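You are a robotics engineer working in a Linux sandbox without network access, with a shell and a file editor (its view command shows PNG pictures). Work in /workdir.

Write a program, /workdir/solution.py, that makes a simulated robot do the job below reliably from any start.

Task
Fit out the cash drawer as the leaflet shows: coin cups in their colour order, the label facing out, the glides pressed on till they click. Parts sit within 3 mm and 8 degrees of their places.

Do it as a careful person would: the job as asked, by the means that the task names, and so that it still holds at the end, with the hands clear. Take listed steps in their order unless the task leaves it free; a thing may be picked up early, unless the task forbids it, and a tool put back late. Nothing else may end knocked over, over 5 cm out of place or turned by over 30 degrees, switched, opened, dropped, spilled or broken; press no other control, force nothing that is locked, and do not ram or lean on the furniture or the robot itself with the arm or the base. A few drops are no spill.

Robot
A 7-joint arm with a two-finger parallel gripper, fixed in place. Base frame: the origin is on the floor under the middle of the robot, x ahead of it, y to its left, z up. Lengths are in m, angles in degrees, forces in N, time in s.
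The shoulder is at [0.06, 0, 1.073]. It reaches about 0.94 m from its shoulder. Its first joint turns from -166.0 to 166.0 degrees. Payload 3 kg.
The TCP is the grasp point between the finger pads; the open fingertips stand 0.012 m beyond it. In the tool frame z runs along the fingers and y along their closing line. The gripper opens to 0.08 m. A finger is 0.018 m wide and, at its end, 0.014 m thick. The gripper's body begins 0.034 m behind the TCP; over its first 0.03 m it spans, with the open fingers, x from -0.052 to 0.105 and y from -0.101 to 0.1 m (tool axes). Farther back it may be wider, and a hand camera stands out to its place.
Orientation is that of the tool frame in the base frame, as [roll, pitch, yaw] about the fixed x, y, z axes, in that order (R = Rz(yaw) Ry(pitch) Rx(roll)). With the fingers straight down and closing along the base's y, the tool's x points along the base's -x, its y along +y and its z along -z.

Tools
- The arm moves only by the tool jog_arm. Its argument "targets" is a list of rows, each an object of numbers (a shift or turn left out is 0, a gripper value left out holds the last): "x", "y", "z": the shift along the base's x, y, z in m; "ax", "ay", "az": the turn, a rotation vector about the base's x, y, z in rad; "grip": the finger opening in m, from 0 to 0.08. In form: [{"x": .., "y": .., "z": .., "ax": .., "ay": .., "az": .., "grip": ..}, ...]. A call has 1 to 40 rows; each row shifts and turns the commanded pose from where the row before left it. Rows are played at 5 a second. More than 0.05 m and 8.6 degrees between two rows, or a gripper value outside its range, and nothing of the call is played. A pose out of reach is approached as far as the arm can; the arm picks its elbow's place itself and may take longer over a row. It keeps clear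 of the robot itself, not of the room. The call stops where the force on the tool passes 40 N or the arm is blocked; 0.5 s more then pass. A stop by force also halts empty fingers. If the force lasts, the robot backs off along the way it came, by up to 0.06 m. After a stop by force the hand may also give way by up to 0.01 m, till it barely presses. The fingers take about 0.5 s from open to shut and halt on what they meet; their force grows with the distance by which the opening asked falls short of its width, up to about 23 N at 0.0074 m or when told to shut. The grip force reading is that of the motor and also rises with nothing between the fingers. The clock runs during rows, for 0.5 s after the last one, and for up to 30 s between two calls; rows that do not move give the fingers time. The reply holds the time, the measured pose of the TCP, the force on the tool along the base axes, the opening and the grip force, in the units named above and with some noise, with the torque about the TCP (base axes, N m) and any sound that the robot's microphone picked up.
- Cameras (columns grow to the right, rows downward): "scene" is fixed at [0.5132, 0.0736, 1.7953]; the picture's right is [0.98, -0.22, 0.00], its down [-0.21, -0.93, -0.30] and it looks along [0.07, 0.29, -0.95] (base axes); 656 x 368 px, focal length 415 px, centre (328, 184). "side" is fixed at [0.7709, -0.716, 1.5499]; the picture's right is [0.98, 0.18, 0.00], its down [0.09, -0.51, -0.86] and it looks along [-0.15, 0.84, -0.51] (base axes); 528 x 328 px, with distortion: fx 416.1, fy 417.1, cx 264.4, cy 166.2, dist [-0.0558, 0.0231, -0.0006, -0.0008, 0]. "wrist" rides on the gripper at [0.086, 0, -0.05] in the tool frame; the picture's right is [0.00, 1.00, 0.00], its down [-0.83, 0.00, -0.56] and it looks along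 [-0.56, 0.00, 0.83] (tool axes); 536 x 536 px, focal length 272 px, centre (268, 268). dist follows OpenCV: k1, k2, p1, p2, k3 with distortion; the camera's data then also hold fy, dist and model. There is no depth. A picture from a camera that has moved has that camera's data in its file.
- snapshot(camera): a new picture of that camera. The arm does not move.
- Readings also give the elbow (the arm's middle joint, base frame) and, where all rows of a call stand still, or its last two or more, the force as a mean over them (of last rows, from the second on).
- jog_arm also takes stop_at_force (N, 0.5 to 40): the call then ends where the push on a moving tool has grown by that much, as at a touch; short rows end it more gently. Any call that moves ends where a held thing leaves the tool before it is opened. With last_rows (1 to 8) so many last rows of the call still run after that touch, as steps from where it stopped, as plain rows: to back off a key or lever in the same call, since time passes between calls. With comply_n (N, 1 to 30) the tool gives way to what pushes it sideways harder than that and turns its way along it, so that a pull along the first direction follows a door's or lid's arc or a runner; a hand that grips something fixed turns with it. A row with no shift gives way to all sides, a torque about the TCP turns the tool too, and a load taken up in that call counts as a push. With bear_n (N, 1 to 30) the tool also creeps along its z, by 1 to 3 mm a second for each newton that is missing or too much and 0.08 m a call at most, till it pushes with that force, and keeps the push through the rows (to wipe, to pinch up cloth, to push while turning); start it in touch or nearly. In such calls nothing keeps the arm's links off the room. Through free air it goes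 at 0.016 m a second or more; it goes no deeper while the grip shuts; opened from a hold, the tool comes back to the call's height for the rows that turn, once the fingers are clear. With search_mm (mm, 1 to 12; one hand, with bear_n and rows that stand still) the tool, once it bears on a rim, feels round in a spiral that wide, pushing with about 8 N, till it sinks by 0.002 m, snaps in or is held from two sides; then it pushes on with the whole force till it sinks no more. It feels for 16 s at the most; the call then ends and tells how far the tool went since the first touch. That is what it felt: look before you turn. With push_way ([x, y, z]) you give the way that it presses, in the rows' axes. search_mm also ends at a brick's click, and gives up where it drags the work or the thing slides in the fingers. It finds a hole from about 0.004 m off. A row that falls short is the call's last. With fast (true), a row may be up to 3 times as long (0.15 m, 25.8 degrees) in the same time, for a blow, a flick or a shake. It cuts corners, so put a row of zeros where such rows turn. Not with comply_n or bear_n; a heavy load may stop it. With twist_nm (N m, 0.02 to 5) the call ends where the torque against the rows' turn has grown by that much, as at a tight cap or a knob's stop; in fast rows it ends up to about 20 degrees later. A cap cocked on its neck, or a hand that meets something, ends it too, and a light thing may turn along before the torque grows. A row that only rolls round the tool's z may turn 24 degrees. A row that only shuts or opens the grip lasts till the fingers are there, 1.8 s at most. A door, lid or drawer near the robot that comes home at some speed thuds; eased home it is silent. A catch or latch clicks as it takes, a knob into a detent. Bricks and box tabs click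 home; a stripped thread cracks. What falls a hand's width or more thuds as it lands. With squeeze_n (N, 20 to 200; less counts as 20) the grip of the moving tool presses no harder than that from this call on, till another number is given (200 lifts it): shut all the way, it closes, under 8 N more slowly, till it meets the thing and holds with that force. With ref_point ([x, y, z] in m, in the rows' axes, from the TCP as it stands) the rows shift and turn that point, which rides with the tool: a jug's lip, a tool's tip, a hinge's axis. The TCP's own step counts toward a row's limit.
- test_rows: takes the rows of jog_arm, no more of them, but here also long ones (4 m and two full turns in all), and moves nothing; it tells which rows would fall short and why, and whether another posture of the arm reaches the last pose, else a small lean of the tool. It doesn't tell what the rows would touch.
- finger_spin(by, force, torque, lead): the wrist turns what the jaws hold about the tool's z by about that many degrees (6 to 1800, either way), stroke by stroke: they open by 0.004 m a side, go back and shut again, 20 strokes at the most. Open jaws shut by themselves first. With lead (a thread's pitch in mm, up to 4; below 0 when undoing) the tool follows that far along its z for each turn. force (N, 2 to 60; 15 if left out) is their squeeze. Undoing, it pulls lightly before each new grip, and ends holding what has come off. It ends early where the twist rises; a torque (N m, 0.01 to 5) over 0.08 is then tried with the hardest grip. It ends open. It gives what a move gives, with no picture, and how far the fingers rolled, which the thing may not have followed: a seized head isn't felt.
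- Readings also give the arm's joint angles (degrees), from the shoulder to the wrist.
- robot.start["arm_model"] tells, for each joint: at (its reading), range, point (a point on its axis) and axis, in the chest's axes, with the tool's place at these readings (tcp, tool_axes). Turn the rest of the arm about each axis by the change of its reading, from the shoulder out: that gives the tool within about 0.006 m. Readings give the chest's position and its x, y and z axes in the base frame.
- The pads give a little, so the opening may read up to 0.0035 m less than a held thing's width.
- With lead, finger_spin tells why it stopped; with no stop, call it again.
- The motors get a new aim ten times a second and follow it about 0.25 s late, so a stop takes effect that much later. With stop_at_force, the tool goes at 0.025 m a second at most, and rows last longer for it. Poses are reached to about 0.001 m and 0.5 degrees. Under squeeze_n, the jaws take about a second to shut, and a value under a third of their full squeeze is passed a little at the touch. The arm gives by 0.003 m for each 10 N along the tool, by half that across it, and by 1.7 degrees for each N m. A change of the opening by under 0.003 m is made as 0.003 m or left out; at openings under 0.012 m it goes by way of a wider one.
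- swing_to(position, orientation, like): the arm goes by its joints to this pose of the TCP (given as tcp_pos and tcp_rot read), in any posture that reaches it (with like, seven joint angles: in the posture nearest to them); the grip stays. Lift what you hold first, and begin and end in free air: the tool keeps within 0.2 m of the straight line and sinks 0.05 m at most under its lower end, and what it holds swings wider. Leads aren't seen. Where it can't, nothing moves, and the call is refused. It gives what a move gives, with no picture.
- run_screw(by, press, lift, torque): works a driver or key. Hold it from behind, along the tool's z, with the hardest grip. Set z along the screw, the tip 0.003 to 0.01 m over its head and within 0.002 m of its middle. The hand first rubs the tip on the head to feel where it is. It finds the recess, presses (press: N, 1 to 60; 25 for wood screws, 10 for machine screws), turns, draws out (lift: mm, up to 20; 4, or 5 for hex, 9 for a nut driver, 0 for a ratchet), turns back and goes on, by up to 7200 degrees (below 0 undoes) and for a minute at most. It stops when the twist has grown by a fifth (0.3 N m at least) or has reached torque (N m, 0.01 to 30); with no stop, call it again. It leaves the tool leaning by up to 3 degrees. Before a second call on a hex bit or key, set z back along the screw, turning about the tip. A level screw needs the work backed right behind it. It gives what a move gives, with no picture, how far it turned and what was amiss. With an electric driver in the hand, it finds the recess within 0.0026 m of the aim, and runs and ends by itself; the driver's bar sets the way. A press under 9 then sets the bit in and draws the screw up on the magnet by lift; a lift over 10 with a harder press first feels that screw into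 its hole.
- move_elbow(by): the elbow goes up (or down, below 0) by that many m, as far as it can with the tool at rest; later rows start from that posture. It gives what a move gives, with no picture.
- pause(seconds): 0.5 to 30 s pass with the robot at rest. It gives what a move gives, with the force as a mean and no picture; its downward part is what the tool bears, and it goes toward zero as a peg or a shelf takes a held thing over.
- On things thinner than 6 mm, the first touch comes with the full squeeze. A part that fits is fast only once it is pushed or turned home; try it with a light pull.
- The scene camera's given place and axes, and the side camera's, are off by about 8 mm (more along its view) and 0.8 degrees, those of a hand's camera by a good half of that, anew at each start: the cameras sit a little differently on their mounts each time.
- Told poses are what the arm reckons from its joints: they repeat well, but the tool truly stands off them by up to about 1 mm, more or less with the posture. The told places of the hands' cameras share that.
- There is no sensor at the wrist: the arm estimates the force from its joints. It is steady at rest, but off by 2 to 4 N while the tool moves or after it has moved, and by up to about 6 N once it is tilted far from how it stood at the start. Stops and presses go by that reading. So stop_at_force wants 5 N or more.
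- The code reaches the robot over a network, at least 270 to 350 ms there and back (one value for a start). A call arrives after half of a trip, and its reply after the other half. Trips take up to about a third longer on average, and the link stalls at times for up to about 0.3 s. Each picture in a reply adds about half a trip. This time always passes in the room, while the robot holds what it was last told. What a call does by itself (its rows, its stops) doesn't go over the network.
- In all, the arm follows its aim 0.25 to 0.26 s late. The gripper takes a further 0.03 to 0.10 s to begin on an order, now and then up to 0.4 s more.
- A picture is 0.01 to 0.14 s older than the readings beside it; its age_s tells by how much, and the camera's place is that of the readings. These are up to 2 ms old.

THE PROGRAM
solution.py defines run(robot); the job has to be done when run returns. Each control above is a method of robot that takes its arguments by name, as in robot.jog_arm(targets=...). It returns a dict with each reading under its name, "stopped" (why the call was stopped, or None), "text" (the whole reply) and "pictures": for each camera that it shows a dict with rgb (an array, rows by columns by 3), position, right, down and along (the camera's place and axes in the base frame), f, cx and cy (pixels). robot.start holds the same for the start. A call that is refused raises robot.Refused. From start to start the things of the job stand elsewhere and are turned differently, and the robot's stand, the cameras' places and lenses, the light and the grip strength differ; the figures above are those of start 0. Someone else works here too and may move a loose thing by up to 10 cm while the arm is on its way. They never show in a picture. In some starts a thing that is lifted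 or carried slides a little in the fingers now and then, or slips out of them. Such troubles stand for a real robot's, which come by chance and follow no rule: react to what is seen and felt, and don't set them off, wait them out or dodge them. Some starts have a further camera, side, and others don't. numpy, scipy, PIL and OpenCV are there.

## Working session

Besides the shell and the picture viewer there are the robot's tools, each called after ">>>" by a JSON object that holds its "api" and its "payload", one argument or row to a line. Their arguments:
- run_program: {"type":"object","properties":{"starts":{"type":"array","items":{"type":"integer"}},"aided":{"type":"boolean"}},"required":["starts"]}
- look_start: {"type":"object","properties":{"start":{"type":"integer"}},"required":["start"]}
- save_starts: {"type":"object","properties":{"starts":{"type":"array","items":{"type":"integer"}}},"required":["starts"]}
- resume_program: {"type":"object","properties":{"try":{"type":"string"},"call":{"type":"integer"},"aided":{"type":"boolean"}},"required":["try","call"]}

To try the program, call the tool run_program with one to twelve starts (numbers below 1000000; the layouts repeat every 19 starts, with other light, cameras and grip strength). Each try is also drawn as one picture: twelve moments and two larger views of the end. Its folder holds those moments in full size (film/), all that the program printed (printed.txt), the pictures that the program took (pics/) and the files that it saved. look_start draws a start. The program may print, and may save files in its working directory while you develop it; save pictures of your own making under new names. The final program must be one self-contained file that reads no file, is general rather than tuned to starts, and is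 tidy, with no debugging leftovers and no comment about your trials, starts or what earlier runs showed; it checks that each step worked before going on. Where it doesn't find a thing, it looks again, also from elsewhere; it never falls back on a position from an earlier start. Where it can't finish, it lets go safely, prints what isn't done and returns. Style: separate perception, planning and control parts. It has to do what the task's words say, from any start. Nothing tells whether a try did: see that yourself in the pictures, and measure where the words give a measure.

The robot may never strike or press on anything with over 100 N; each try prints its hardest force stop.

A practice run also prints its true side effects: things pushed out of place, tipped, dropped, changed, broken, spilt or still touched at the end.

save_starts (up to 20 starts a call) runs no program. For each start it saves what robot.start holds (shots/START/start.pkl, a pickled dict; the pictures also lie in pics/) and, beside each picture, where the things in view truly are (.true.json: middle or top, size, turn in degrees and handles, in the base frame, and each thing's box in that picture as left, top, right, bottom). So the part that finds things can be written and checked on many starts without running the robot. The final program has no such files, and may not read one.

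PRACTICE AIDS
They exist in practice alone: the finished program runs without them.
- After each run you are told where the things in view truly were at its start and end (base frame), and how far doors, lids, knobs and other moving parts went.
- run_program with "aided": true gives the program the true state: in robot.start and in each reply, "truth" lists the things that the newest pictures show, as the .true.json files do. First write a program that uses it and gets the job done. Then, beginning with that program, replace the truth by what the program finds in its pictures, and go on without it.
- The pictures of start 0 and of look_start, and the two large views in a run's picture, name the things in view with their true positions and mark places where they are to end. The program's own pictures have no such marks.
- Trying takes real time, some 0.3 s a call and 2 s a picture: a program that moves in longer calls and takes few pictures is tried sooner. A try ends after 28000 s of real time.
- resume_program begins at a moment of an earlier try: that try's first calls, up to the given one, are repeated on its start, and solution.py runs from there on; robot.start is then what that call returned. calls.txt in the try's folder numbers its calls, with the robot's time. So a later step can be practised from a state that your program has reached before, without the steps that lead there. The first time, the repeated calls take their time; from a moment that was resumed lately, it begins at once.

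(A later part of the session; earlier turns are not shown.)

```bash
cd /workdir; cat src/50_bench.py src/60_planning.py
```

```text
# ----------------------------------------------------------------------------
# Perception: the parts on the bench and in the hand
# ----------------------------------------------------------------------------

@dataclasses.dataclass(eq=False)
class Part:
    kind: Kind
    pose: np.ndarray
    colour: str = None
    fitted: bool = False
    home: np.ndarray = None    # where it can be put back


class Bench:
    """What is known of the drawer, the parts and the hand camera."""

    def __init__(self, picture):
        self.lens = inverse(picture.tool) @ picture.told
        self.mount, self.white = np.eye(4), np.ones(3)
        self.drawer = None
        self.parts = []
        self.spots = []
        self.misses = []
        self.blocked = []

    def things(self, but=None):
        return [(DRAWER, self.drawer)] + [(p.kind.shape, p.pose) for p in self.parts if p is not but]

    def spare(self, kind, colour=None):
        return [p for p in self.parts if p.kind.sort is kind and not p.fitted and colour in (None, p.colour)]

    def missing(self, kind):
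        return len(kind.places) - sum(p.kind.sort is kind for p in self.parts)

    def in_drawer(self, part):
        return (abs(apply(inverse(self.drawer), part.pose[:3, 3])[:2]) < (165, 135)).all()

    def vacate(self, part):
        """Notes the spot that a part leaves free."""
        kind = part.kind
        if part.home is None or not self.in_drawer(part):
            part.home = part.pose
        if not self.in_drawer(part) and not kind.stands and (kind.levels is LOOSE or kind.is_long):
            self.spots.append(part.pose[:3, 3] + SLOT_DEPTH * Z * kind.is_long)

    def doubt(self, part):
        """Forgets the spare parts of its kind, and notes that this one gave trouble where it seemed to be."""
        self.misses.append((part.kind, part.pose[:3, 3]))
        self.parts = [p for p in self.parts if p.fitted or p.kind.sort is not part.kind.sort]

    def troubles(self, part):
        return sum(kind is part.kind and np.linalg.norm(at - part.pose[:3, 3]) < 8 for kind, at in self.misses)

    def balance(self, picture):
        """Takes the drawer's grey as white."""
        grey = np.median(surface_colours([picture], self.drawer, grid(span(60, 10), [-111], [RIM])), 0)
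        self.white = grey / grey.mean()

    def candidates(self, kind, pictures, region, askew):
        """(merit, part, fit) for what looks most like a kind in a region; if askew, a part may lean on something."""
        yaws = np.arange(0, 180 if kind.is_plate else kind.period or 1, 1.0 if kind.is_long else 6.0 if kind.stands else 4.0)
        apart, turn, others = (200, 10) if kind.is_long else (14, 14), 4 * bool(kind.period), self.things()
        for evidence, T in sweep(pictures, kind.shape, self.drawer, region, kind.levels, yaws, 2.0, 1.3,
                                 self.missing(kind.sort) + 4, others, apart):
            guess = T @ about(kind.grip, (0, 0, 0, kind.sag, 0, 0))
            T, fit = settle(pictures, kind.shape, guess, (3, 3, 3, kind.sag / 3, 0, turn), others, pivot=kind.grip)
            merit = fit.support + 0.3 * evidence - 0.03 * bool(kind.stands)
            if askew and kind.is_loose and fit.support < 0.8:
                leaning = settle(pictures, kind.shape, guess, (4, 4, 5, 10, 10, turn), others, (6, 6, 4, 4, 2.5, 2), kind.grip)
                T, fit = leaning if leaning[1].support > max(0.75, fit.support + 0.1) else (T, fit)
            part = Part(kind, self.squared(kind, T, pictures))
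            if evidence > 0.12 * len(pictures) and self.troubles(part) < 3:
                yield merit - 0.05 * self.troubles(part), part, fit

    def search(self, kind, pictures, region, askew=False):
        """Adds the parts of a kind that are in a region of the drawer's frame and not known yet; if askew, also fallen ones."""
        looks = [kind] + [other for other in FALLEN if askew and other.stands is kind] if self.missing(kind) else []
        found = [candidate for look in looks for candidate in self.candidates(look, pictures, region, askew)]
        for _, part, fit in sorted(found, key=lambda candidate: -candidate[0]):
            if self.missing(kind) and self.believable(part, pictures, fit):
                self.parts.append(part)

    def review(self, pictures, region):
        """Forgets the spare parts that the pictures should show and don't, and looks for all that are missing."""
        for part in [p for p in self.parts if not p.fitted and p.kind.levels is LOOSE]:
            others = self.things(part)
            if all(picture.shows(apply(part.pose, part.kind.corners), others).mean() > 0.7 for picture in pictures):
                _, fit = settle(pictures, part.kind.shape, part.pose, (1, 1, 0.5, 0, 0, 1), others)
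                if not self.believable(part, pictures, fit, part):
                    self.parts.remove(part)
        for kind in KINDS:
            self.search(kind, pictures, region, askew=True)

    def squared(self, kind, T, pictures):
        """Stands a part on the nearest known level, finds a plate's ends, and tells front from back."""
        local = inverse(self.drawer) @ T
        rise = min((level - local[2, 3] for level in kind.levels), key=abs)
        T = shifted(T, rise * Z) if abs(rise) < 2.5 and not kind.sag else T
        about_face = upright(0, 0, 0, 180)
        if kind.is_plate and abs(wrap(yaw_of(local) - yaw_of(kind.places[0]))) > 90:
            T = T @ about_face
        if kind is LABEL and print_on(pictures, T @ about_face) > max(0.06, 2 * print_on(pictures, T)):
            T = T @ about_face
        if kind is LOCK:
            T = max(T, T @ about_face, key=lambda T: faintest(pictures, barrel_shape(), T, self.things()))
        if kind.stands is GLIDE and kind.period and bore_is_on_top(pictures, T @ kind.fall, ()):
            T = T @ about_face
        if kind.is_long:
            poses = np.array([T @ pose(along * X) for along in span(30, 0.5)])
            T = poses[sum(Sighting(p, kind.shape, T, self.things()).scores(poses, 0.8) for p in pictures).argmax()]
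        return T

    def believable(self, part, pictures, fit, known=None):
        """Whether a fit shows a part of that kind where nothing else is; notes its colour."""
        kind, others = part.kind, self.things(known)
        middle = apply(part.pose, [(0, 0, kind.size[2] / 2)])
        sunk = part.pose[2, 3] < self.drawer[2, 3] - 3
        if sunk or fit.support < (0.68 if kind.stands or kind is GLIDE else 0.55) or fit.count < 20:
            return False
        if any(shape.distance(apply(inverse(T), middle)) < 3 for shape, T in [(LEAFLET, self.drawer), *others[1:]]):
            return False
        if kind.sort is GLIDE and not kind.period and bore_is_on_top(pictures, part.pose @ kind.fall, others):
            return False
        colour = paint_of(pictures, kind, part.pose, others, self.white) if kind.paints else None
        if kind.paints and (colour is None or part.colour not in (None, colour)):
            return False
        part.colour = colour
        return True

    def refit(self, part, picture):
        """Measures a part again from near; tells whether it is still there."""
        kind, others = part.kind, self.things(part)
        loose = kind.is_loose
        prior = (*[2.0 if loose else 0.7] * 2, 0.4, kind.sag / 3, 0, (2.0 if loose else 0.5) * bool(kind.period))
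        if kind.stands or loose and tilt_of(part.pose) > 4:
            prior = np.add(prior, (0, 0, 1, 3, 3, 0))
        guesses = [part.pose]
        if loose:
            yaws = span(24, 3) if kind.period else [0]
            guesses += [T for _, T in sweep([picture], kind.shape, part.pose, (-24, 24, -24, 24), [0], yaws, 1.5, 2.0, 2, others)]
        T, fit = max((settle([picture], kind.shape, T, prior, others, (6, 4, 2.5, 2), kind.grip) for T in guesses),
                     key=lambda found: found[1].support)
        if not self.believable(dataclasses.replace(part, pose=T), [picture], fit, part):
            return False
        if kind.is_plate:
            poses = np.array([T @ pose(along * X) for along in span(5, 0.1)])
            scores = Sighting(picture, plate_ends(*kind.size[::2]), T, others).scores(poses, 0.8)
            T = poses[scores.argmax()]
        part.pose = self.squared(kind, T, [picture]) if kind.stands else T
        return True

    def in_hand(self, part, picture, held):
        """The part's pose in the tool frame, from what it was before; it may have slid down and turned since."""
        kind = part.kind
        marks = plate_corners(*kind.size[::2]) if kind.is_plate else kind.shape
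        turns = span(30, 1.5) if kind is WEIGHT else np.zeros(1)
        overlap = FINGERTIP - apply(held, kind.size[2] * Z)[2]
        most = 0.0
        for slide in np.arange(-1, max(overlap, 1), 0.5):
            T = shifted(picture.tool @ held, -slide * Z)
            poses = np.array([T @ upright(0, 0, 0, turn) for turn in turns])
            scores = Sighting(picture, marks, T).scores(poses, 1.0) + 0.04 * (slide <= 1) + 0.04 * (abs(turns) < 2)
            if scores.max() > most:
                most, guess = scores.max(), inverse(picture.tool) @ poses[scores.argmax()] if slide > 1.5 else held

        def placement(x):
            return [picture.tool @ offset(x) @ guess]

        prior = (0.1, 0.15, 0.1) if kind.is_plate else (0.6, 0.15, 1.0)
        fit = fit_edges([(picture, kind.shape, ())], placement, (*prior, *kind.sway), reaches=(6, 4, 2.5, 2))
        return offset(fit.x) @ guess if fit.support > 0.4 else held

    def drawer_in(self, picture):
        """The drawer's pose as this very picture shows it, which cancels the arm's and the camera's errors."""
        T, fit = sight_drawer(picture, self.drawer, np.repeat([0.7, 0.08], 3), self.things()[1:])
        return T if fit.support > 0.4 else self.drawer
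# ----------------------------------------------------------------------------
# Planning: poses that the arm reaches and that touch nothing
# ----------------------------------------------------------------------------

TWIST_RANGE = (-188.0, 98.0)
SKYLINE = 80.0


def hand_pose(position, heading, lean=0.0):
    """Fingers down, the camera looking toward the heading; a lean swings the fingertips that way."""
    return upright(*position, heading) @ pose(turn=(0, 180, 0)) @ pose(turn=(0, -lean, 0))


def grip_pose(kind, heading, lean, higher=0.0):
    """The tool's pose in the frame of a part that it holds."""
    x, y, z = kind.grip
    tips = 12 * math.cos(math.radians(lean)) + 8 * abs(math.sin(math.radians(lean)))
    return hand_pose((x, y, max(z, kind.tips + tips) + higher), heading, lean)


class Reach:
    """What the arm can reach, from the lengths in its model."""

    def __init__(self, start):
        model = start["arm_model"]
        axes, origin = np.array(start["chest axes"]), 1000 * np.array(start["chest position"])
        self.shoulder, elbow, wrist, tcp = 1000 * np.array([*(model["point"][i] for i in (1, 3, 4)), model["tcp"]]) @ axes + origin
        self.length = np.linalg.norm(elbow - self.shoulder) + np.linalg.norm(wrist - elbow)
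        fingers = np.array(model["tool_axes"][2]) @ axes
        self.back, self.aside = (tcp - wrist) @ fingers, np.linalg.norm(np.cross(tcp - wrist, fingers))

    def slack(self, T):
        """How much farther the arm could stretch."""
        x, y, z = apply(inverse(T), self.shoulder)
        return self.length - math.hypot(math.hypot(x, y) - self.aside, z + self.back)

    def bearing(self, position):
        return math.degrees(math.atan2(*(position - self.shoulder)[1::-1]))

    def posture(self, T):
        """Position, tilt of the fingers as a rotation vector, and twist of the last joint."""
        axis = np.cross(-Z, T[:3, 2])
        tilt = unit(axis) * math.degrees(math.atan2(np.linalg.norm(axis), -T[2, 2]))
        heading = yaw_of(pose(turn=-tilt) @ T) + 180
        middle = np.mean(TWIST_RANGE)
        return np.r_[T[:3, 3], tilt, middle + wrap(self.bearing(T[:3, 3]) - heading - middle)]

    def tool(self, posture):
        return moved(hand_pose(posture[:3], self.bearing(posture[:3]) - posture[6]), np.r_[0, 0, 0, posture[3:6]])

    def allows(self, T, slack=3.0):
        return self.slack(T) >= slack and TWIST_RANGE[0] <= self.posture(T)[6] <= TWIST_RANGE[1]


class Planner:
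    """Chooses viewpoints, grips and routes among the things on the bench."""

    def __init__(self, reach, bench):
        self.reach, self.bench = reach, bench

    def clearance(self, points, but=None):
        """The distance from points to the nearest thing."""
        least = np.inf
        for shape, T in [(LEAFLET, self.bench.drawer)] + self.bench.things(but):
            local, corners = apply(inverse(T), points), np.vstack(shape.corners)
            near = ((local > corners.min(0) - 25) & (local < corners.max(0) + 25)).all(1)
            if near.any():
                least = min(least, shape.distance(local[near]))
        return least

    def viewpoint(self, target, heading, distance, lean=0.0):
        """A pose from which the camera looks at a point of the drawer's frame, about as asked."""
        hand = hand_points(80)
        choices = grid(span(90, 10), np.arange(0, 45, 5), (0, 30, 60))
        for turn, more, back in choices[np.argsort(abs(choices) @ (1, 1.5, 1))]:
            T = self.bench.drawer @ hand_pose(target, heading + turn, lean + more)
            T = T @ pose(-apply(self.bench.lens, (distance + back) * Z))
            points = apply(T, hand)
            if (self.reach.allows(T, 15) and points[:, 2].min() > self.bench.drawer[2, 3] + SKYLINE
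                    and self.clearance(points) > 20):
                return T
        raise Setback("no viewpoint is within reach")

    def rating(self, T, part, least=0.5):
        """The cost of a tool pose at a part; infinite if the arm can't take it or the hand has not the least room."""
        hand = hand_points(part.kind.opening)
        over_boards = apply(T, hand[hand[:, 2] < -30])[:, 2].min() - self.bench.drawer[2, 3] - max(LOOSE)
        if over_boards < least or not self.reach.allows(T):
            return np.inf
        room = min(self.clearance(apply(T, hand), part), over_boards)
        cost = 0.5 * max(0, 25 - self.reach.slack(T)) + 2 * max(0, 5 - room) + 0.02 * abs(self.reach.posture(T)[6])
        cost += 20 * sum(np.linalg.norm(T[:3, 3] - B[:3, 3]) < 12 and abs(T[:3, 1] @ B[:3, 1]) > 0.87 for B in self.bench.blocked)
        return cost if room > least else np.inf

    def hold(self, part, start, goal):
        """The best hold for carrying a part from a pose to a goal pose, which may be None.

        Gives the tool's pose in the part's frame and the goal turned as suits the arm, or None.
        """
        kind, best, least = part.kind, None, np.inf
        turns = np.arange(0, 360, kind.period or 10)

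        @functools.cache
        def cost(at_goal, *grip):
            T = (goal if at_goal else levelled(start, kind.grip)) @ grip_pose(kind, *grip)
            if at_goal and kind is LABEL:
                T = shifted(T, max(0.0, self.bench.drawer[2, 3] + RIM + 18 - T[2, 3]) * Z)
            return self.rating(T, part, 0.5 if at_goal or goal is None else 2.0)

        for price, *way in sorted((0.4 * abs(lean) + higher, lean, higher) for lean in span(48, 4) for higher in {0, kind.leeway}):
            for heading in kind.headings if price < least else ():
                first = price + cost(False, heading, *way)
                for turn in turns if first < least else ():
                    total = first + (0 if goal is None else cost(True, (heading + turn) % 360, *way))
                    if total < least:
                        best, least = (grip_pose(kind, heading, *way), goal if goal is None else goal @ upright(0, 0, 0, turn)), total
        return best

    def free_spots(self, part):
        """The spots that parts have left, the nearest to a part first."""
        return sorted(self.bench.spots, key=lambda spot: np.linalg.norm(spot - part.pose[:3, 3]))

    def stopover(self, part, goal):
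        """A hold and a free spot for setting a part down where it can be gripped anew for its goal."""
        first = self.hold(part, part.pose, None)
        for spot in self.free_spots(part) if first else ():
            for turn in sorted(span(180, 30), key=abs):
                T = upright(*spot, yaw_of(part.pose) + turn)
                if (self.rating(T @ first[0], part) < 8 and self.clearance(apply(T, part.kind.samples), part) > 6
                        and self.hold(part, T, goal)):
                    return first[0], T
        raise Setback(f"the {part.kind.name} can't be gripped where it is")

    def righting(self, part):
        """A grip on a fallen part, and a pose of the tool in which it stands on a free spot as upright as can be."""
        kind, ways = part.kind, []
        start, fingers = levelled(part.pose, kind.grip), hand_points(kind.width)
        for heading, higher in itertools.product(kind.headings, (0, kind.leeway)):
            grips = [grip_pose(kind, heading, lean, higher) for lean in span(48, 4)]
            grips = [grip for grip in grips if self.rating(start @ grip, part, 1.0) < 16]
            for grip, lean in itertools.product(grips[:1] + grips[-1:], span(52, 4)):
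                ways.append((tilt_of(hand_pose((0, 0, 0), 0, lean) @ inverse(grip) @ kind.fall) + 3 * higher, grip, lean))
        for _, grip, lean in sorted(ways, key=lambda way: way[0]):
            body = apply(inverse(grip), kind.samples)
            for spot, heading in itertools.product(self.free_spots(part), range(0, 360, 30)):
                T = hand_pose(spot, heading, lean)
                T = shifted(T, (spot - apply(T @ inverse(grip), kind.fall[:3, 3])) * (1, 1, 0))
                T = shifted(T, (spot[2] - apply(T, np.vstack([body, fingers[fingers[:, 2] > -30]]))[:, 2].min()) * Z)
                if self.rating(T, part, 2.0) < 8 and self.clearance(apply(T, body), part) > 12:
                    return grip, T
        raise Setback(f"the fallen {kind.name} can't be gripped where it lies")

    def press_pose(self, part, tool):
        """The tool, turned as it is, with its fingertips on a part's crown; a thin edge gets one fingertip."""
        low = np.clip(-40 * tool[2, 0], -7, 7)
        aside = 6 if part.kind.width < 5 else 0
        return shifted(tool, apply(part.pose, part.kind.crown) - apply(tool, (low, aside, 12)))

    def route(self, start, goal, body, length):
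        """Poses that lead up, across and down to the goal, with the body's points clear of everything."""
        floor = self.bench.drawer[2, 3] + SKYLINE

        def raised(T):
            return shifted(T, max(0.0, floor - apply(T, body)[:, 2].min()) * Z)

        first, last = self.reach.posture(raised(start)), self.reach.posture(raised(goal))
        porch = np.r_[apply(self.bench.drawer, (0, -110, 0))[:2], max(first[2], last[2]), 0, 0, 0]
        for corners in ([first, last], [first, np.r_[porch, first[6]], np.r_[porch, last[6]], last]):
            across = [raised(start)] + [raised(T) for a, b in zip(corners, corners[1:]) for T in self.sweep(a, b, length)]
            if all(self.reach.slack(T) > 0 and LEAFLET.distance(apply(inverse(self.bench.drawer) @ T, body)) > 4 for T in across):
                break
        poses = [start] + across + [goal]
        return [T for a, b in zip(poses, poses[1:]) if np.abs(change(a, b)).max() > 0.3 for T in steps(a, b, length + 2, 8)]

    def sweep(self, a, b, length):
        way = b - a
        turn = abs(way[6] - wrap(self.reach.bearing(b[:3]) - self.reach.bearing(a[:3])))
        count = max(1, math.ceil(max(np.linalg.norm(way[:3]) / length, math.hypot(turn, *way[3:6]) / 7)))
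        return [self.reach.tool(a + way * (i + 1) / count) for i in range(count)]
```

```bash
cd /workdir; cat src/70_arm.py src/75_hand.py src/80_job.py
```

```text
# ----------------------------------------------------------------------------
# Control: the arm
# ----------------------------------------------------------------------------

class Arm:
    """Moves the tool and keeps the newest readings."""

    def __init__(self, robot):
        self.robot, self.clicks = robot, 0
        self._read(robot.start)

    def _read(self, reply):
        self.tool = pose(1000 * np.array(reply["tcp_pos"]))
        self.tool[:3, :3] = Rotation.from_euler("xyz", reply["tcp_rot"], degrees=True).as_matrix()
        self.opening = 1000 * reply["opening"]
        self.force = np.array(reply.get("mean force", reply["force"]))
        self.joints = reply["joint angles"]
        self.stopped = reply["stopped"]
        self.clicks += "heard:" in reply["text"] and any(sound in reply["text"].split("heard:")[1] for sound in ("snap", "click"))

    def follow(self, poses, **options):
        """Goes through the poses, one a row; tells whether it came to the end."""
        at = self.tool
        for first in range(0, len(poses), 40):
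            rows = []
            for T in poses[first:first + 40]:
                way, at = change(at, T), T
                rows.append(dict(zip(("x", "y", "z", "ax", "ay", "az"), map(float, np.r_[way[:3] / 1000, np.radians(way[3:])]))))
            self._read(self.robot.jog_arm(targets=rows, **options))
            if self.stopped:
                return False
        return True

    def move(self, goal, length, **options):
        return self.follow(steps(self.tool, goal, length), **options)

    def steer(self, goal, length, **options):
        """Like move, but leaves the smallest errors alone, since the joints stick and then jump."""
        way, axes = change(self.tool, goal), np.array([unit(goal[:2, 3]), unit(goal[1::-1, 3] * (-1, 1))])
        aside = axes @ way[:2]
        way[:2] = aside * np.select([abs(aside) < 0.25, abs(aside) < 1.5], [0, 0.65], 1) @ axes
        way[3:] *= abs(way[3:]) > 0.3
        return self.move(moved(self.tool, way), length, **options)

    def grip(self, opening):
        if abs(opening - self.opening) > 1 or self.stopped:
            self._read(self.robot.jog_arm(targets=[{"grip": opening / 1000}]))

    def feel(self, width, force):
        """Bears down and feels round for a hole."""
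        self._read(self.robot.jog_arm(targets=[{"z": 0.0}] * 5, bear_n=force, search_mm=width, push_way=[0, 0, -1]))

    def rest(self, seconds=0.5):
        self._read(self.robot.pause(seconds=seconds))

    def raise_elbow(self):
        if abs(self.joints[2]) > 20:
            self._read(self.robot.move_elbow(by=0.15))

    def picture(self, camera="wrist"):
        self.rest()
        data = self.robot.snapshot(camera=camera)["pictures"][camera]
        return Picture(data, self.tool, self.opening) if camera == "wrist" else Picture(data)
# ----------------------------------------------------------------------------
# Control: taking, carrying, fitting and pressing a part
# ----------------------------------------------------------------------------

TOUCH = 8.0
CLEAR, HOVER = 40.0, 55.0
SLIDE = 8.0

# How a part is offered to its place, round by round: the gap at which it is lined up, and the sidesteps tried.
OFFERS = [(2, [(0, 0)]),
          (5, [(0, 0), (0.8, 0), (-0.8, 0), (0, 0.7), (0, -0.7)]),
          (9, [(0, 0), (0.8, 0.7), (-0.8, 0.7), (0.8, -0.7), (-0.8, -0.7), (1.6, 0), (-1.6, 0), (0, 1.4), (0, -1.4)])]


class Hand:
    """The arm among the things on the bench, with the part that it holds."""

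    def __init__(self, arm, planner):
        self.arm, self.planner, self.bench = arm, planner, planner.bench
        self.part = self.held = None

    def travel(self, goal):
        body = hand_points(round(self.arm.opening))
        if self.part:
            body = np.vstack([body, apply(self.held, self.part.kind.corners) + SLIDE * Z])
        if not self.arm.follow(self.planner.route(self.arm.tool, goal, body, 20 if self.part else 40)):
            raise Setback("the arm was stopped on its way")

    def rise(self, by, length=8):
        return self.arm.move(shifted(self.arm.tool, by * Z), length)

    def sink(self, by):
        return self.arm.move(shifted(self.arm.tool, -max(by, 0.0) * Z), 1.5, stop_at_force=TOUCH)

    def approach(self, goal, heights):
        """Comes down to these heights over the goal, one after the other; False at a touch."""
        for height in heights:
            stage = shifted(goal, height * Z)
            if not self.arm.steer(stage, np.clip((self.arm.tool[2, 3] - stage[2, 3]) / 4, 1.0, 5.0), stop_at_force=TOUCH):
                return False
        return True

    def line_up(self, goal, within):
        """Backs off and comes in again till the tool stands right at the goal; False at a touch."""
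        arm, away = self.arm, self.bench.drawer[:3, :3] @ (3, -1.5, 4)
        for _ in range(8):
            error = change(arm.tool, goal)
            if np.linalg.norm(error[:2]) < within and abs(error[3:]).max() < 0.45:
                break
            aim = moved(arm.tool, error * 0.5)
            if not arm.follow([shifted(aim, away), shifted(aim, away), aim], stop_at_force=TOUCH):
                return False
        return True

    def picture(self):
        return self.arm.picture().mounted(self.bench.mount)

    def look(self, *view):
        self.travel(self.planner.viewpoint(*view))
        self.arm.grip(80)
        return self.picture()

    def sight(self, part, grip):
        """Hovers over a part and measures it; tells whether it stands about as was thought."""
        kind = part.kind
        before = levelled(part.pose, kind.grip) @ grip
        self.travel(shifted(before, HOVER * Z) @ pose(57 * X * (kind is LONG_DIVIDER)))
        self.arm.grip(kind.opening)
        if not self.bench.refit(part, self.picture()):
            raise Setback(f"the {kind.name} is not where it was")
        return abs(change(before, levelled(part.pose, kind.grip) @ grip)).max() < 5

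    def take(self, part, grip):
        arm, kind = self.arm, part.kind
        if not self.approach(levelled(part.pose, kind.grip) @ grip, (26, 16, 6, 0)):
            self.bench.blocked.append(levelled(part.pose, kind.grip) @ grip)
            raise Setback(f"the fingers met something over the {kind.name}")
        arm.grip(0)
        if not kind.grasped(arm.opening):
            arm.grip(kind.opening)
            raise Setback(f"the fingers missed the {kind.name}")
        miss = change(np.eye(4), inverse(arm.tool) @ part.pose @ grip)
        self.part, self.held = part, offset(miss * (1, 0, 1, 0, 1, 0)) @ inverse(grip)
        self.bench.vacate(part)
        if not self.rise(20, 4):
            raise Setback(f"the {kind.name} did not come up")

    def holding(self):
        if self.part and not self.part.kind.grasped(self.arm.opening):
            self.part = None
        return self.part is not None

    def height(self):
        """The height of the held part's foot in the drawer's frame."""
        return (self.arm.tool @ self.held)[2, 3] - self.bench.drawer[2, 3]

    def confirm_hold(self):
        name = self.part.kind.name
        if not self.holding():
            raise Setback(f"the {name} slipped out")

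    def measure(self):
        """Looks at the held part and the drawer together; gives the drawer's pose."""
        part, picture = self.part, self.picture()
        self.confirm_hold()
        if not part.kind.is_long:
            self.held = self.bench.in_hand(part, picture, self.held)
        part.pose = picture.tool @ self.held
        return self.bench.drawer_in(picture)

    def offer(self, goal, gap, lead, lowest):
        """Lines the held part up at a height over a pose, and lowers it till it touches or is down to lowest."""
        level, back = goal[2, 3] - self.bench.drawer[2, 3], inverse(self.held)
        x, y, _, turn = lead[0] if lead else (0, 0, 0, 0)
        way = [goal @ pose((x, y, z - level), (0, turn, 0)) @ back for x, y, z, turn in [(x, y, gap, turn), *lead]]
        if self.approach(way[0], (5, 0)) and self.line_up(way[0], self.part.kind.play):
            stages = zip([self.arm.tool] + way[1:], way[1:])
            self.arm.follow([T for a, b in stages for T in steps(a, b, 1.0, 1.5)], stop_at_force=1.5 * TOUCH)
            self.sink(self.height() - lowest)

    def lower(self, goal, mouth, entered, lowest=0.0, lead=()):
        """Lowers the held part toward a pose, and tries round it till its foot has come below entered.

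        A divider's slide in the fingers can't be seen; it shows in that it ends twice at one height far below the mouth.
        """
        kind, place, ends = self.part.kind, inverse(self.bench.drawer) @ goal, []
        lowest = max(lowest, place[2, 3] - 1.5)
        for gap, sidesteps in OFFERS:
            self.travel(shifted(goal, (max(RIM, mouth) + 18 - place[2, 3]) * Z) @ inverse(self.held))
            drawer = self.measure()
            for x, y in sidesteps:
                self.offer(drawer @ shifted(place, (x, y, 0)), mouth + gap, lead, lowest)
                if self.height() > entered and gap > 5 and x == y == 0 and not kind.is_plate:
                    self.arm.feel(3.0, 10)
                    self.sink(self.height() - lowest)
                self.confirm_hold()
                end = self.height()
                if end < entered or kind.is_long and end < mouth - 26 and any(abs(end - other) < 0.8 for other in ends):
                    return
                ends.append(end)
                self.rise(mouth + gap + 7 - end, 3)
        raise Setback(f"the {kind.name} does not go in")

    def insert(self, goal):
        """Puts the held part into its place in the drawer and lets go."""
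        kind = self.part.kind
        self.lower(goal, kind.mouth, kind.entered, kind.lowest, kind.lead)
        self.release(goal)

    def set_down(self, spot):
        """Stands the held part on a board, or in its slot there, and lets go."""
        level = spot[2, 3] - self.bench.drawer[2, 3]
        self.lower(spot, level + SLOT_DEPTH, level + 9)
        self.release(spot)

    def stand_up(self, tool):
        """Turns a fallen part about upright with this pose of the tool, lowers it till it touches and lets go."""
        self.travel(shifted(tool, 20 * Z))
        self.confirm_hold()
        if not self.sink(22):
            self.rise(2)
        self.release(self.arm.tool @ self.held)

    def release(self, at):
        self.arm.grip(self.part.kind.opening)
        self.part.pose, self.part = at, None
        self.rise(CLEAR)

    def press(self, part, force):
        """Presses on a part with the fingertips; gives how far it then stands above its place."""
        arm, tool = self.arm, self.planner.press_pose(part, self.arm.tool)
        arm.grip(50 if part.kind is PULL else 0)
        arm.move(shifted(tool, (arm.tool[2, 3] - tool[2, 3]) * Z), 8)
        if self.approach(tool, (14,)):
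            arm.steer(shifted(tool, -(force / 2 + 4) * Z), 1.2, stop_at_force=force)
        else:
            arm.move(shifted(arm.tool, (tool[2, 3] - 6 - arm.tool[2, 3]) * Z), 1.2, stop_at_force=force)
        proud = arm.tool[2, 3] - tool[2, 3] - 0.8
        self.rise(25)
        return proud

    def withdraw(self):
        """Puts back what it holds, and comes up clear of everything."""
        if self.holding():
            self.set_down(self.part.home)
        self.rise(max(0.0, self.bench.drawer[2, 3] + SKYLINE + 30 - self.arm.tool[2, 3]))
# ----------------------------------------------------------------------------
# Control: the steps of the job
# ----------------------------------------------------------------------------

# A view is the point looked at, the heading, the distance and the lean, in the drawer's frame.
OVERVIEW = ((0, -20, 30), 90, 300, 0)
SURVEY = [(AHEAD, ((0, -150, 30), 90, 200, 0)), (None, ((150, -40, 30), 10, 230, 0)),
          (RIGHT, ((300, -50, 20), 10, 270, -15)), (RIGHT, ((290, -60, 20), 90, 280, -15)),
          (LEAFLET, ((90, 170, 100), 90, 240, 25)),
          (LEFT, ((-290, -60, 20), 90, 280, -15)), (LEFT, ((-300, -50, 20), 180, 280, -15)),
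          (None, ((-140, -40, 30), 180, 230, 15)), (AHEAD, ((0, -130, 30), 270, 200, -15))]


class Job:
    def __init__(self, robot):
        self.arm, self.reach = Arm(robot), Reach(robot.start)
        self.cameras = list(robot.start["pictures"])
        self.bench = Bench(self.arm.picture())
        self.planner = Planner(self.reach, self.bench)
        self.hand = Hand(self.arm, self.planner)
        self.order = None

    def find_drawer(self):
        """Spots the drawer with all cameras, from several stands of the arm if need be, and confirms it from near."""
        arm, reach = self.arm, self.reach
        ahead = reach.bearing(arm.tool[:3, 3])
        for turn in (0, -45, 45, 0, -90, 90):
            for guess in spot_drawer([arm.picture(camera) for camera in self.cameras], reach.shoulder)[:2]:
                self.bench.drawer = guess
                picture = self.hand.look(*OVERVIEW)
                sight = catch_drawer(picture, guess, 42)
                if sight:
                    return picture, *sight
            stand = reach.posture(hand_pose(apply(upright(*reach.shoulder, ahead + turn), (330, 0, 90)), ahead + turn))
            arm.move(shifted(arm.tool, max(0.0, stand[2] - arm.tool[2, 3]) * Z), 40)
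            arm.follow(self.planner.sweep(reach.posture(arm.tool), stand, 40))
        raise Setback("the drawer was not found")

    def survey(self):
        """Looks at the drawer from all round to measure it and the camera; finds the parts and reads the leaflet."""
        bench, sights = self.bench, [self.find_drawer()]
        overview, seen, _ = sights[0]
        guess, pictures = upright(*seen[:3, 3], yaw_of(seen)), collections.defaultdict(list, {AHEAD: [overview]})
        for subject, view in SURVEY:
            bench.mount, bench.drawer = calibrate(sights, guess)
            self.arm.raise_elbow()
            picture = self.hand.look(*view)
            pictures[subject].append(picture)
            sight = catch_drawer(picture, bench.drawer, 15)
            if sight:
                sights.append((picture, *sight))
        bench.mount, bench.drawer = calibrate(sights, guess)
        for picture in itertools.chain(*pictures.values()):
            picture.mounted(bench.mount)
        bench.balance(overview)
        for kind in KINDS:
            bench.search(kind, pictures[kind.store], kind.store)
        self.order = read_cup_order(pictures[LEAFLET][0], bench.drawer, bench.white)

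    def read_leaflet(self):
        """Looks at the leaflet from other sides till the cups' order is clear."""
        for x, distance in ((130, 170), (0, 200), (-120, 190), (60, 300)):
            if self.order is None:
                picture = self.hand.look((x, 160, 80), 90, distance, 25)
                self.order = read_cup_order(picture, self.bench.drawer, self.bench.white)
        if self.order is None:
            raise Setback("the cups' order could not be read")

    def find(self, kind, colour):
        """A spare part of a kind; if none is known, it is looked for under the hand, on its board and then all round."""
        bench = self.bench
        here, home = apply(inverse(bench.drawer), self.arm.tool[:3, 3])[:2], np.reshape(kind.store, (2, 2)).mean(1)
        for x, y in [here, home, *sorted(grid((-300, 0, 300), (-150, 40)), key=lambda spot: np.linalg.norm(spot - here))]:
            with contextlib.suppress(Setback):
                if not bench.spare(kind, colour):
                    pictures = [self.hand.look((x, y, 20), heading, 280, -15) for heading in (90, 10 if x > 0 else 180)]
                    bench.review(pictures, (x - 220, min(x + 220, RIGHT[1]), max(y - 220, RIGHT[2]), y + 220))
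        if not bench.spare(kind, colour):
            raise Setback(f"no {kind.name} was found")
        return min(bench.spare(kind, colour), key=lambda part: (bench.troubles(part), not bench.in_drawer(part),
                                                                np.linalg.norm(part.pose[:3, 3] - self.reach.shoulder)))

    def right(self, part):
        """Stands a fallen part up on a free spot, where it has to be found anew."""
        for _ in range(3):
            grip, tool = self.planner.righting(part)
            if self.hand.sight(part, grip):
                self.hand.take(part, grip)
                self.hand.stand_up(tool)
                break
        self.bench.doubt(part)

    def fetch(self, part, goal):
        """Takes a part so that it can be put at the goal, by way of a stopover if need be; gives the goal as turned."""
        for _ in range(5):
            hold = self.planner.hold(part, part.pose, goal)
            grip, target = hold or self.planner.stopover(part, goal)
            if self.hand.sight(part, grip):
                self.hand.take(part, grip)
                if hold:
                    return target
                self.hand.set_down(target)
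        raise Setback(f"the {part.kind.name} could not be taken")

    def secure(self, part, goal, clicks):
        """Presses a part home or looks how it stands; tells whether it is in its place."""
        hand, kind = self.hand, part.kind
        if not kind.push:
            hand.rise(HOVER - CLEAR)
            picture = hand.picture()
            if not self.bench.refit(part, picture):
                return False
            error = change(self.bench.drawer_in(picture) @ inverse(self.bench.drawer) @ goal, part.pose)
            return np.linalg.norm(error[:2]) < 3 and abs(error[2]) < 2.5 and np.linalg.norm(error[3:]) < 6
        for force in (kind.push, kind.push + 5, min(2 * kind.push, 38)):
            proud = hand.press(part, force)
            if abs(proud) < 1.8 and (kind is not GLIDE or self.arm.clicks > clicks):
                return True
            if not -1.8 < proud < 14:
                break
        return abs(proud) < 0.7

    def fit(self, kind, place, colour):
        """Fits one part, and starts over if that goes wrong."""
        for tries_left in range(9, -1, -1):
            part = self.find(kind, colour)
            try:
                if part.kind.stands:
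                    self.right(part)
                    continue
                goal = self.fetch(part, self.bench.drawer @ place)
                clicks = self.arm.clicks
                self.hand.insert(goal)
                part.fitted = self.secure(part, goal, clicks)
                if part.fitted:
                    return
            except Setback:
                if not tries_left:
                    raise
                self.hand.withdraw()
                self.bench.doubt(part)
        raise Setback(f"the {kind.name} does not sit in its place")

    def run(self):
        self.survey()
        self.read_leaflet()
        for kind in KINDS:
            for i, place in enumerate(kind.places):
                self.fit(kind, place, self.order[i] if kind is CUP else None)
        self.hand.travel(self.planner.viewpoint(*OVERVIEW))

    def give_up(self):
        """Lets go of what the hand holds, if need be just where a touch bears it, and backs away."""
        hand = self.hand
        if self.bench.drawer is None:
            return
        try:
            hand.withdraw()
        except Setback:
            if hand.holding():
                hand.sink(hand.height())
                hand.release(self.arm.tool @ hand.held)
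            hand.rise(SKYLINE)

    def undone(self):
        counts = {kind: len(kind.places) - sum(p.kind is kind and p.fitted for p in self.bench.parts) for kind in KINDS}
        return ", ".join(f"{count} {kind.name}{'s' * (count > 1)}" for kind, count in counts.items() if count)


def run(robot):
    job = Job(robot)
    try:
        job.run()
    except (Setback, robot.Refused) as trouble:
        print(f"Stopped: {trouble}.")
        with contextlib.suppress(robot.Refused):
            job.give_up()
    print(f"Not fitted: {job.undone()}." if job.undone() else "The drawer is fitted out.")
```

```bash
cd /workdir; grep -h -B3 "PRESSED glide" runs/017_start*/log.txt runs/019_start*/log.txt | grep -E "stop_at_force': 3|PRESSED" | cut -c1-130 | head -70
```

```text
[407] jog_arm 29 {'stop_at_force': 32} [-155.29   80.06   77.92] F [-2.2, -1.7, 4.5] op 0.0 heard: snap | stopped in row 26: the f
  PRESSED glide 32 0.11
[430] jog_arm 28 {'stop_at_force': 32} [154.92  80.42  78.02] F [-3.7, -4.1, 4.7] op 0.0 heard: snap | stopped in row 26: the forc
  PRESSED glide 32 0.21
[453] jog_arm 29 {'stop_at_force': 32} [-155.    -76.77   78.02] F [-4.2, -3.2, 5.8] op 0.0 heard: snap | stopped in row 25: the f
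  PRESSED glide 32 0.21
[477] jog_arm 29 {'stop_at_force': 32} [155.49 -75.14  78.62] F [-5.6, -2.5, 5.6] op 0.0 heard: snap | stopped in row 25: the forc
  PRESSED glide 32 0.6
[675] jog_arm 29 {'stop_at_force': 32} [-155.31   80.23   78.49] F [-2.6, -1.9, 5.2] op 0.0 heard: snap | stopped in row 26: the f
  PRESSED glide 32 0.69
[700] jog_arm 29 {'stop_at_force': 32} [155.32  80.62  78.29] F [-2.0, 0.4, 4.0] op 0.0 heard: snap | stopped in row 26: the force
  PRESSED glide 32 0.49
[723] jog_arm 29 {'stop_at_force': 32} [-155.93  -73.     79.99] F [-2.0, -0.4, 4.4] op 0.0 heard: snap | stopped in row 24: the f
  PRESSED glide 32 0.95
[746] jog_arm 30 {'stop_at_force': 32} [155.2  -76.64  78.19] F [-0.9, 0.7, 4.3] op 0.0 heard: snap | stopped in row 23: the force
  PRESSED glide 32 0.39
[421] jog_arm 29 {'stop_at_force': 32} [-155.07   80.93   77.74] F [-1.5, -2.8, 3.2] op 0.0 heard: snap | stopped in row 28: the f
  PRESSED glide 32 -0.06
[465] jog_arm 29 {'stop_at_force': 32} [156.13  81.51  78.24] F [-3.1, -1.8, 4.1] op 0.0 heard: snap | stopped in row 28: the forc
  PRESSED glide 32 0.34
[488] jog_arm 30 {'stop_at_force': 32} [-155.24  -76.41   77.64] F [-1.4, -0.1, 3.5] op 0.0 heard: snap | stopped in row 24: the f
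  PRESSED glide 32 -0.16
[511] jog_arm 29 {'stop_at_force': 32} [155.75 -74.48  78.04] F [0.0, -2.9, 6.8] op 0.0 heard: snap | stopped in row 25: the force
  PRESSED glide 32 0.06
[398] jog_arm 29 {'stop_at_force': 32} [-155.45   79.82   77.94] F [-0.3, -2.2, 5.4] op 0.0 heard: snap | stopped in row 25: the f
  PRESSED glide 32 0.14
[421] jog_arm 29 {'stop_at_force': 32} [155.04  79.84  78.04] F [-0.4, -0.1, 3.9] op 0.0 heard: snap | stopped in row 26: the forc
  PRESSED glide 32 0.24
[444] jog_arm 29 {'stop_at_force': 32} [-154.84  -76.88   78.04] F [0.3, -1.3, 2.6] op 0.0 heard: snap | stopped in row 23: the fo
  PRESSED glide 32 0.24
[468] jog_arm 29 {'stop_at_force': 32} [155.44 -75.8   78.14] F [-0.5, 0.2, 3.7] op 0.0 heard: snap | stopped in row 24: the force
  PRESSED glide 32 0.34
[388] jog_arm 29 {'stop_at_force': 32} [-154.98   80.59   78.33] F [-4.2, -2.0, 7.0] op 0.0 heard: snap | stopped in row 23: the f
  PRESSED glide 32 0.53
[413] jog_arm 28 {'stop_at_force': 32} [154.45  80.12  78.03] F [-4.2, -1.0, 6.9] op 0.0 heard: snap | stopped in row 24: the forc
  PRESSED glide 32 0.22
[437] jog_arm 29 {'stop_at_force': 32} [-155.78  -76.25   78.33] F [-3.8, 0.0, 2.8] op 0.0 heard: snap | stopped in row 21: the fo
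  PRESSED glide 32 0.53
[460] jog_arm 29 {'stop_at_force': 32} [155.34 -77.    78.33] F [-1.9, -1.7, 2.0] op 0.0 heard: snap | stopped in row 22: the forc
  PRESSED glide 32 0.52
[442] jog_arm 29 {'stop_at_force': 32} [-156.06   85.29   79.66] F [-0.5, -2.0, 5.4] op 0.0 heard: snap | stopped in row 29: the f
  PRESSED glide 32 0.97
[465] jog_arm 30 {'stop_at_force': 32} [156.13  84.67  79.66] F [-1.9, -2.7, 6.3] op 0.0 heard: snap | stopped in row 29: the forc
  PRESSED glide 32 0.67
[488] jog_arm 29 {'stop_at_force': 32} [-154.85  -76.78   78.26] F [-1.7, -3.8, 3.5] op 0.0 heard: snap | stopped in row 25: the f
  PRESSED glide 32 0.46
[511] jog_arm 29 {'stop_at_force': 32} [156.06 -76.83  81.06] F [-1.6, -0.3, 5.0] op 0.0 heard: snap | stopped in row 25: the forc
  PRESSED glide 32 1.38
[437] jog_arm 29 {'stop_at_force': 32} [-156.27   81.18   77.72] F [-1.3, -1.6, 4.3] op 0.0 heard: snap | stopped in row 26: the f
  PRESSED glide 32 -0.09
[460] jog_arm 29 {'stop_at_force': 32} [155.    80.74  77.42] F [-3.3, -0.6, 3.0] op 0.0 heard: snap | stopped in row 27: the forc
  PRESSED glide 32 -0.38
[483] jog_arm 29 {'stop_at_force': 32} [-155.5   -76.72   77.92] F [-0.6, -3.3, 5.0] op 0.0 heard: snap | stopped in row 24: the f
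  PRESSED glide 32 0.12
[506] jog_arm 29 {'stop_at_force': 32} [155.35 -75.46  78.42] F [-3.6, -2.3, 3.8] op 0.0 heard: snap | stopped in row 24: the forc
  PRESSED glide 32 0.38
[437] jog_arm 29 {'stop_at_force': 32} [-155.11   79.72   77.62] F [-1.4, -3.1, 6.6] op 0.0 heard: snap | stopped in row 26: the f
  PRESSED glide 32 -0.18
[460] jog_arm 29 {'stop_at_force': 32} [155.24  80.67  77.22] F [-1.3, -1.8, 4.4] op 0.0 heard: snap | stopped in row 26: the forc
  PRESSED glide 32 -0.58
[483] jog_arm 29 {'stop_at_force': 32} [-155.44  -76.97   77.32] F [-1.1, -1.6, 2.8] op 0.0 heard: snap | stopped in row 24: the f
  PRESSED glide 32 -0.49
[507] jog_arm 29 {'stop_at_force': 32} [156.11 -76.8   77.42] F [0.3, -1.2, 4.4] op 0.0 heard: snap | stopped in row 24: the force
  PRESSED glide 32 -0.38
[414] jog_arm 30 {'stop_at_force': 32} [-155.08   80.18   78.15] F [-0.4, -3.7, 4.4] op 0.0 heard: snap | stopped in row 26: the f
  PRESSED glide 32 0.35
[438] jog_arm 28 {'stop_at_force': 32} [154.63  80.57  78.15] F [-1.8, -4.2, 4.4] op 0.0 heard: snap | stopped in row 26: the forc
  PRESSED glide 32 0.35
[461] jog_arm 29 {'stop_at_force': 32} [-155.73  -77.01   78.15] F [-0.7, -4.0, 5.1] op 0.0 stopped in row 24: the force on the to
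  PRESSED glide 32 0.35
```

```bash
cd /workdir; sed -n 405,440p runs/023_start4/log.txt | cut -c1-200; grep -c "heard" runs/023_start4/log.txt; grep "heard" runs/023_start4/log.txt | cut -c1-220; cat dev/x_glide.py
```

```text
  REVIEW [('long divider', [-332.0, -53.0, 5.0]), ('cross divider', [-212.0, -55.0, 5.0]), ('cross divider', [-252.0, -55.0, 5.0]), ('cross divider', [-292.0, -55.0, 5.0]), ('note weight', [316.0, -30
[380] jog_arm 14  [-301.05   17.57  214.09] F [1.0, -1.8, 0.7] op 0.0799 
[382] pic 81 t=1110.4 q=[41.6, 37.7, 35.6, 87.2, -14.2, 75.2, 33.9]
[383] jog_arm 14  [-277.69   40.03  213.89] F [0.7, -1.0, 0.5] op 0.0799 
[385] pic 82 t=1115.8 q=[37.3, 38.4, 43.8, 90.8, -40.2, 73.6, -42.4]
  REVIEW [('long divider', [-332.0, -53.0, 5.0]), ('cross divider', [-212.0, -55.0, 5.0]), ('cross divider', [-252.0, -55.0, 5.0]), ('cross divider', [-292.0, -55.0, 5.0]), ('note weight', [316.0, -30
[386] jog_arm 14  [-299.13 -172.36  213.39] F [2.0, -0.3, 0.9] op 0.0799 
[388] pic 83 t=1136.9 q=[28.5, 7.8, 50.1, 128.9, 2.9, 58.6, 32.0]
[389] jog_arm 14  [-278.25 -150.4   213.79] F [1.3, -1.0, -0.1] op 0.0799 
[391] pic 84 t=1142.3 q=[27.3, 7.1, 54.0, 130.2, -21.4, 56.6, -39.9]
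  REVIEW [('long divider', [-332.0, -53.0, 5.0]), ('cross divider', [-212.0, -55.0, 5.0]), ('cross divider', [-252.0, -55.0, 5.0]), ('cross divider', [-292.0, -55.0, 5.0]), ('note weight', [316.0, -30
[392] jog_arm 6  [-348.24  -13.14   72.19] F [1.3, -0.2, 0.8] op 0.0799 
[393] jog_arm 1  [-348.17  -13.35   72.19] F [1.3, -0.5, 0.8] op 0.0255 
[395] pic 85 t=1161.9 q=[43.8, 47.7, 38.7, 98.6, -44.1, 54.5, -31.1]
  refit glide False [0. 0. 0. 0. 0. 0.] [(np.float64(0.0), 0), (np.float64(0.0), 0), (np.float64(0.0), 0)] est-true [-193.75  -92.42  -52.69] tilt 0
  SETBACK in sight the glide is not where it was
  SETBACK in fetch the glide is not where it was
[396] jog_arm 5  [-348.03  -13.35  109.99] F [1.9, -0.9, -0.9] op 0.0255 
[397] jog_arm 14  [-347.84  -35.63  214.29] F [1.1, -0.6, 0.0] op 0.0255 
[398] jog_arm 1  [-346.99  -35.77  213.89] F [1.1, -0.3, 0.8] op 0.0799 
[400] pic 86 t=1170.8 q=[45.4, 32.3, 35.3, 95.5, -10.5, 70.6, 37.7]
[401] jog_arm 14  [-326.46  -13.31  213.79] F [-0.4, -1.4, 1.7] op 0.0799 
[403] pic 87 t=1176.2 q=[41.0, 34.1, 44.0, 97.0, -36.8, 71.7, -37.0]
  REVIEW [('long divider', [-332.0, -53.0, 5.0]), ('cross divider', [-212.0, -55.0, 5.0]), ('cross divider', [-252.0, -55.0, 5.0]), ('cross divider', [-292.0, -55.0, 5.0]), ('note weight', [316.0, -30
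[404] jog_arm 15  [-373.65   29.03   83.19] F [2.5, -1.1, 0.4] op 0.0799 
[405] jog_arm 1  [-373.58   28.82   83.09] F [2.5, -1.3, 0.3] op 0.0262 
[407] pic 88 t=1201.5 q=[52.7, 48.0, 27.9, 90.5, -27.5, 48.7, 46.1]
  refit glide True [ 0.43  1.25  0.07 -0.   -0.    0.  ] [(np.float64(0.85), 28), (np.float64(0.82), 28), (np.float64(0.0), 0)] est-true [-217.93  -49.01  -40.62] tilt 0
[408] jog_arm 6 {'stop_at_force': 8.0} [-372.24   30.3    54.79] F [1.7, -0.8, 1.6] op 0.0262 
[409] jog_arm 5 {'stop_at_force': 8.0} [-371.74   29.95   43.89] F [1.5, -1.1, 2.6] op 0.0262 
[410] jog_arm 5 {'stop_at_force': 8.0} [-372.1    30.3    34.49] F [1.2, -0.9, -0.2] op 0.0262 
[411] jog_arm 5 {'stop_at_force': 8.0} [-372.45   30.8    28.99] F [1.4, -2.3, 2.8] op 0.0262 
[412] jog_arm 1  [-372.73   30.8    28.99] F [0.9, -2.3, 3.5] op 0.0146 
[413] jog_arm 5  [-373.01   30.37   48.19] F [1.8, -0.8, -1.6] op 0.0146 
  TAKEN glide white [-372.46   30.13   12.07   -0.     -0.      0.  ] heading 90 lean 0 [ 0.67  0.    0.62  0.   -0.1   0.  ]
[414] jog_arm 17  [-154.42  -76.     95.79] F [1.7, -2.0, 0.4] op 0.0146 
2
[107] jog_arm 28 {'stop_at_force': 32} [-154.46   81.33   76.19] F [1.0, -2.2, 5.4] op 0.0 heard: snap | stopped in row 26: the force on the tool changed by as much as was asked; the commanded pose now lies on the row's 
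[741] jog_arm 1  [-64.86 -37.63 139.99] F [1.7, -1.7, -0.1] op 0.0245 heard: thud | stops so far: 1, the hardest at 156 N
def _run(robot):
    job=Job(robot); job.survey(); hand,arm,b=job.hand,job.arm,job.bench
    rng=np.random.default_rng(int(abs(b.drawer[0,3])*10)%1000)
    b.spots=[p.pose[:3,3] for p in b.spare(GLIDE)]
    for kind,n in ((GLIDE,4),(LOCK,1)):
      for i in range(n):
        try:
            part=job.find(kind,None)
            for _ in range(3):
                h=job.planner.hold(part,part.pose,None)
                if hand.sight(part,h[0]): break
            hand.take(part,h[0])
            T=b.drawer@hand_pose((rng.uniform(-70,70),rng.uniform(-40,40),100),rng.uniform(30,150),rng.uniform(35,50))
            T=shifted(T,(b.drawer[2,3]+95-apply(T@hand.held,kind.corners)[:,2].min())*Z)
            hand.travel(T); arm.grip(kind.opening+10); hand.part=None; arm.rest(1.0); log('DROPPED'); b.doubt(part)
        except Setback as e:
            log('ERR',e); hand.withdraw(); b.doubt(part)
        try: job.fit(kind,kind.places[i],None); log('FITTED')
        except Setback as e: log('FAILED',e); job.give_up()
```

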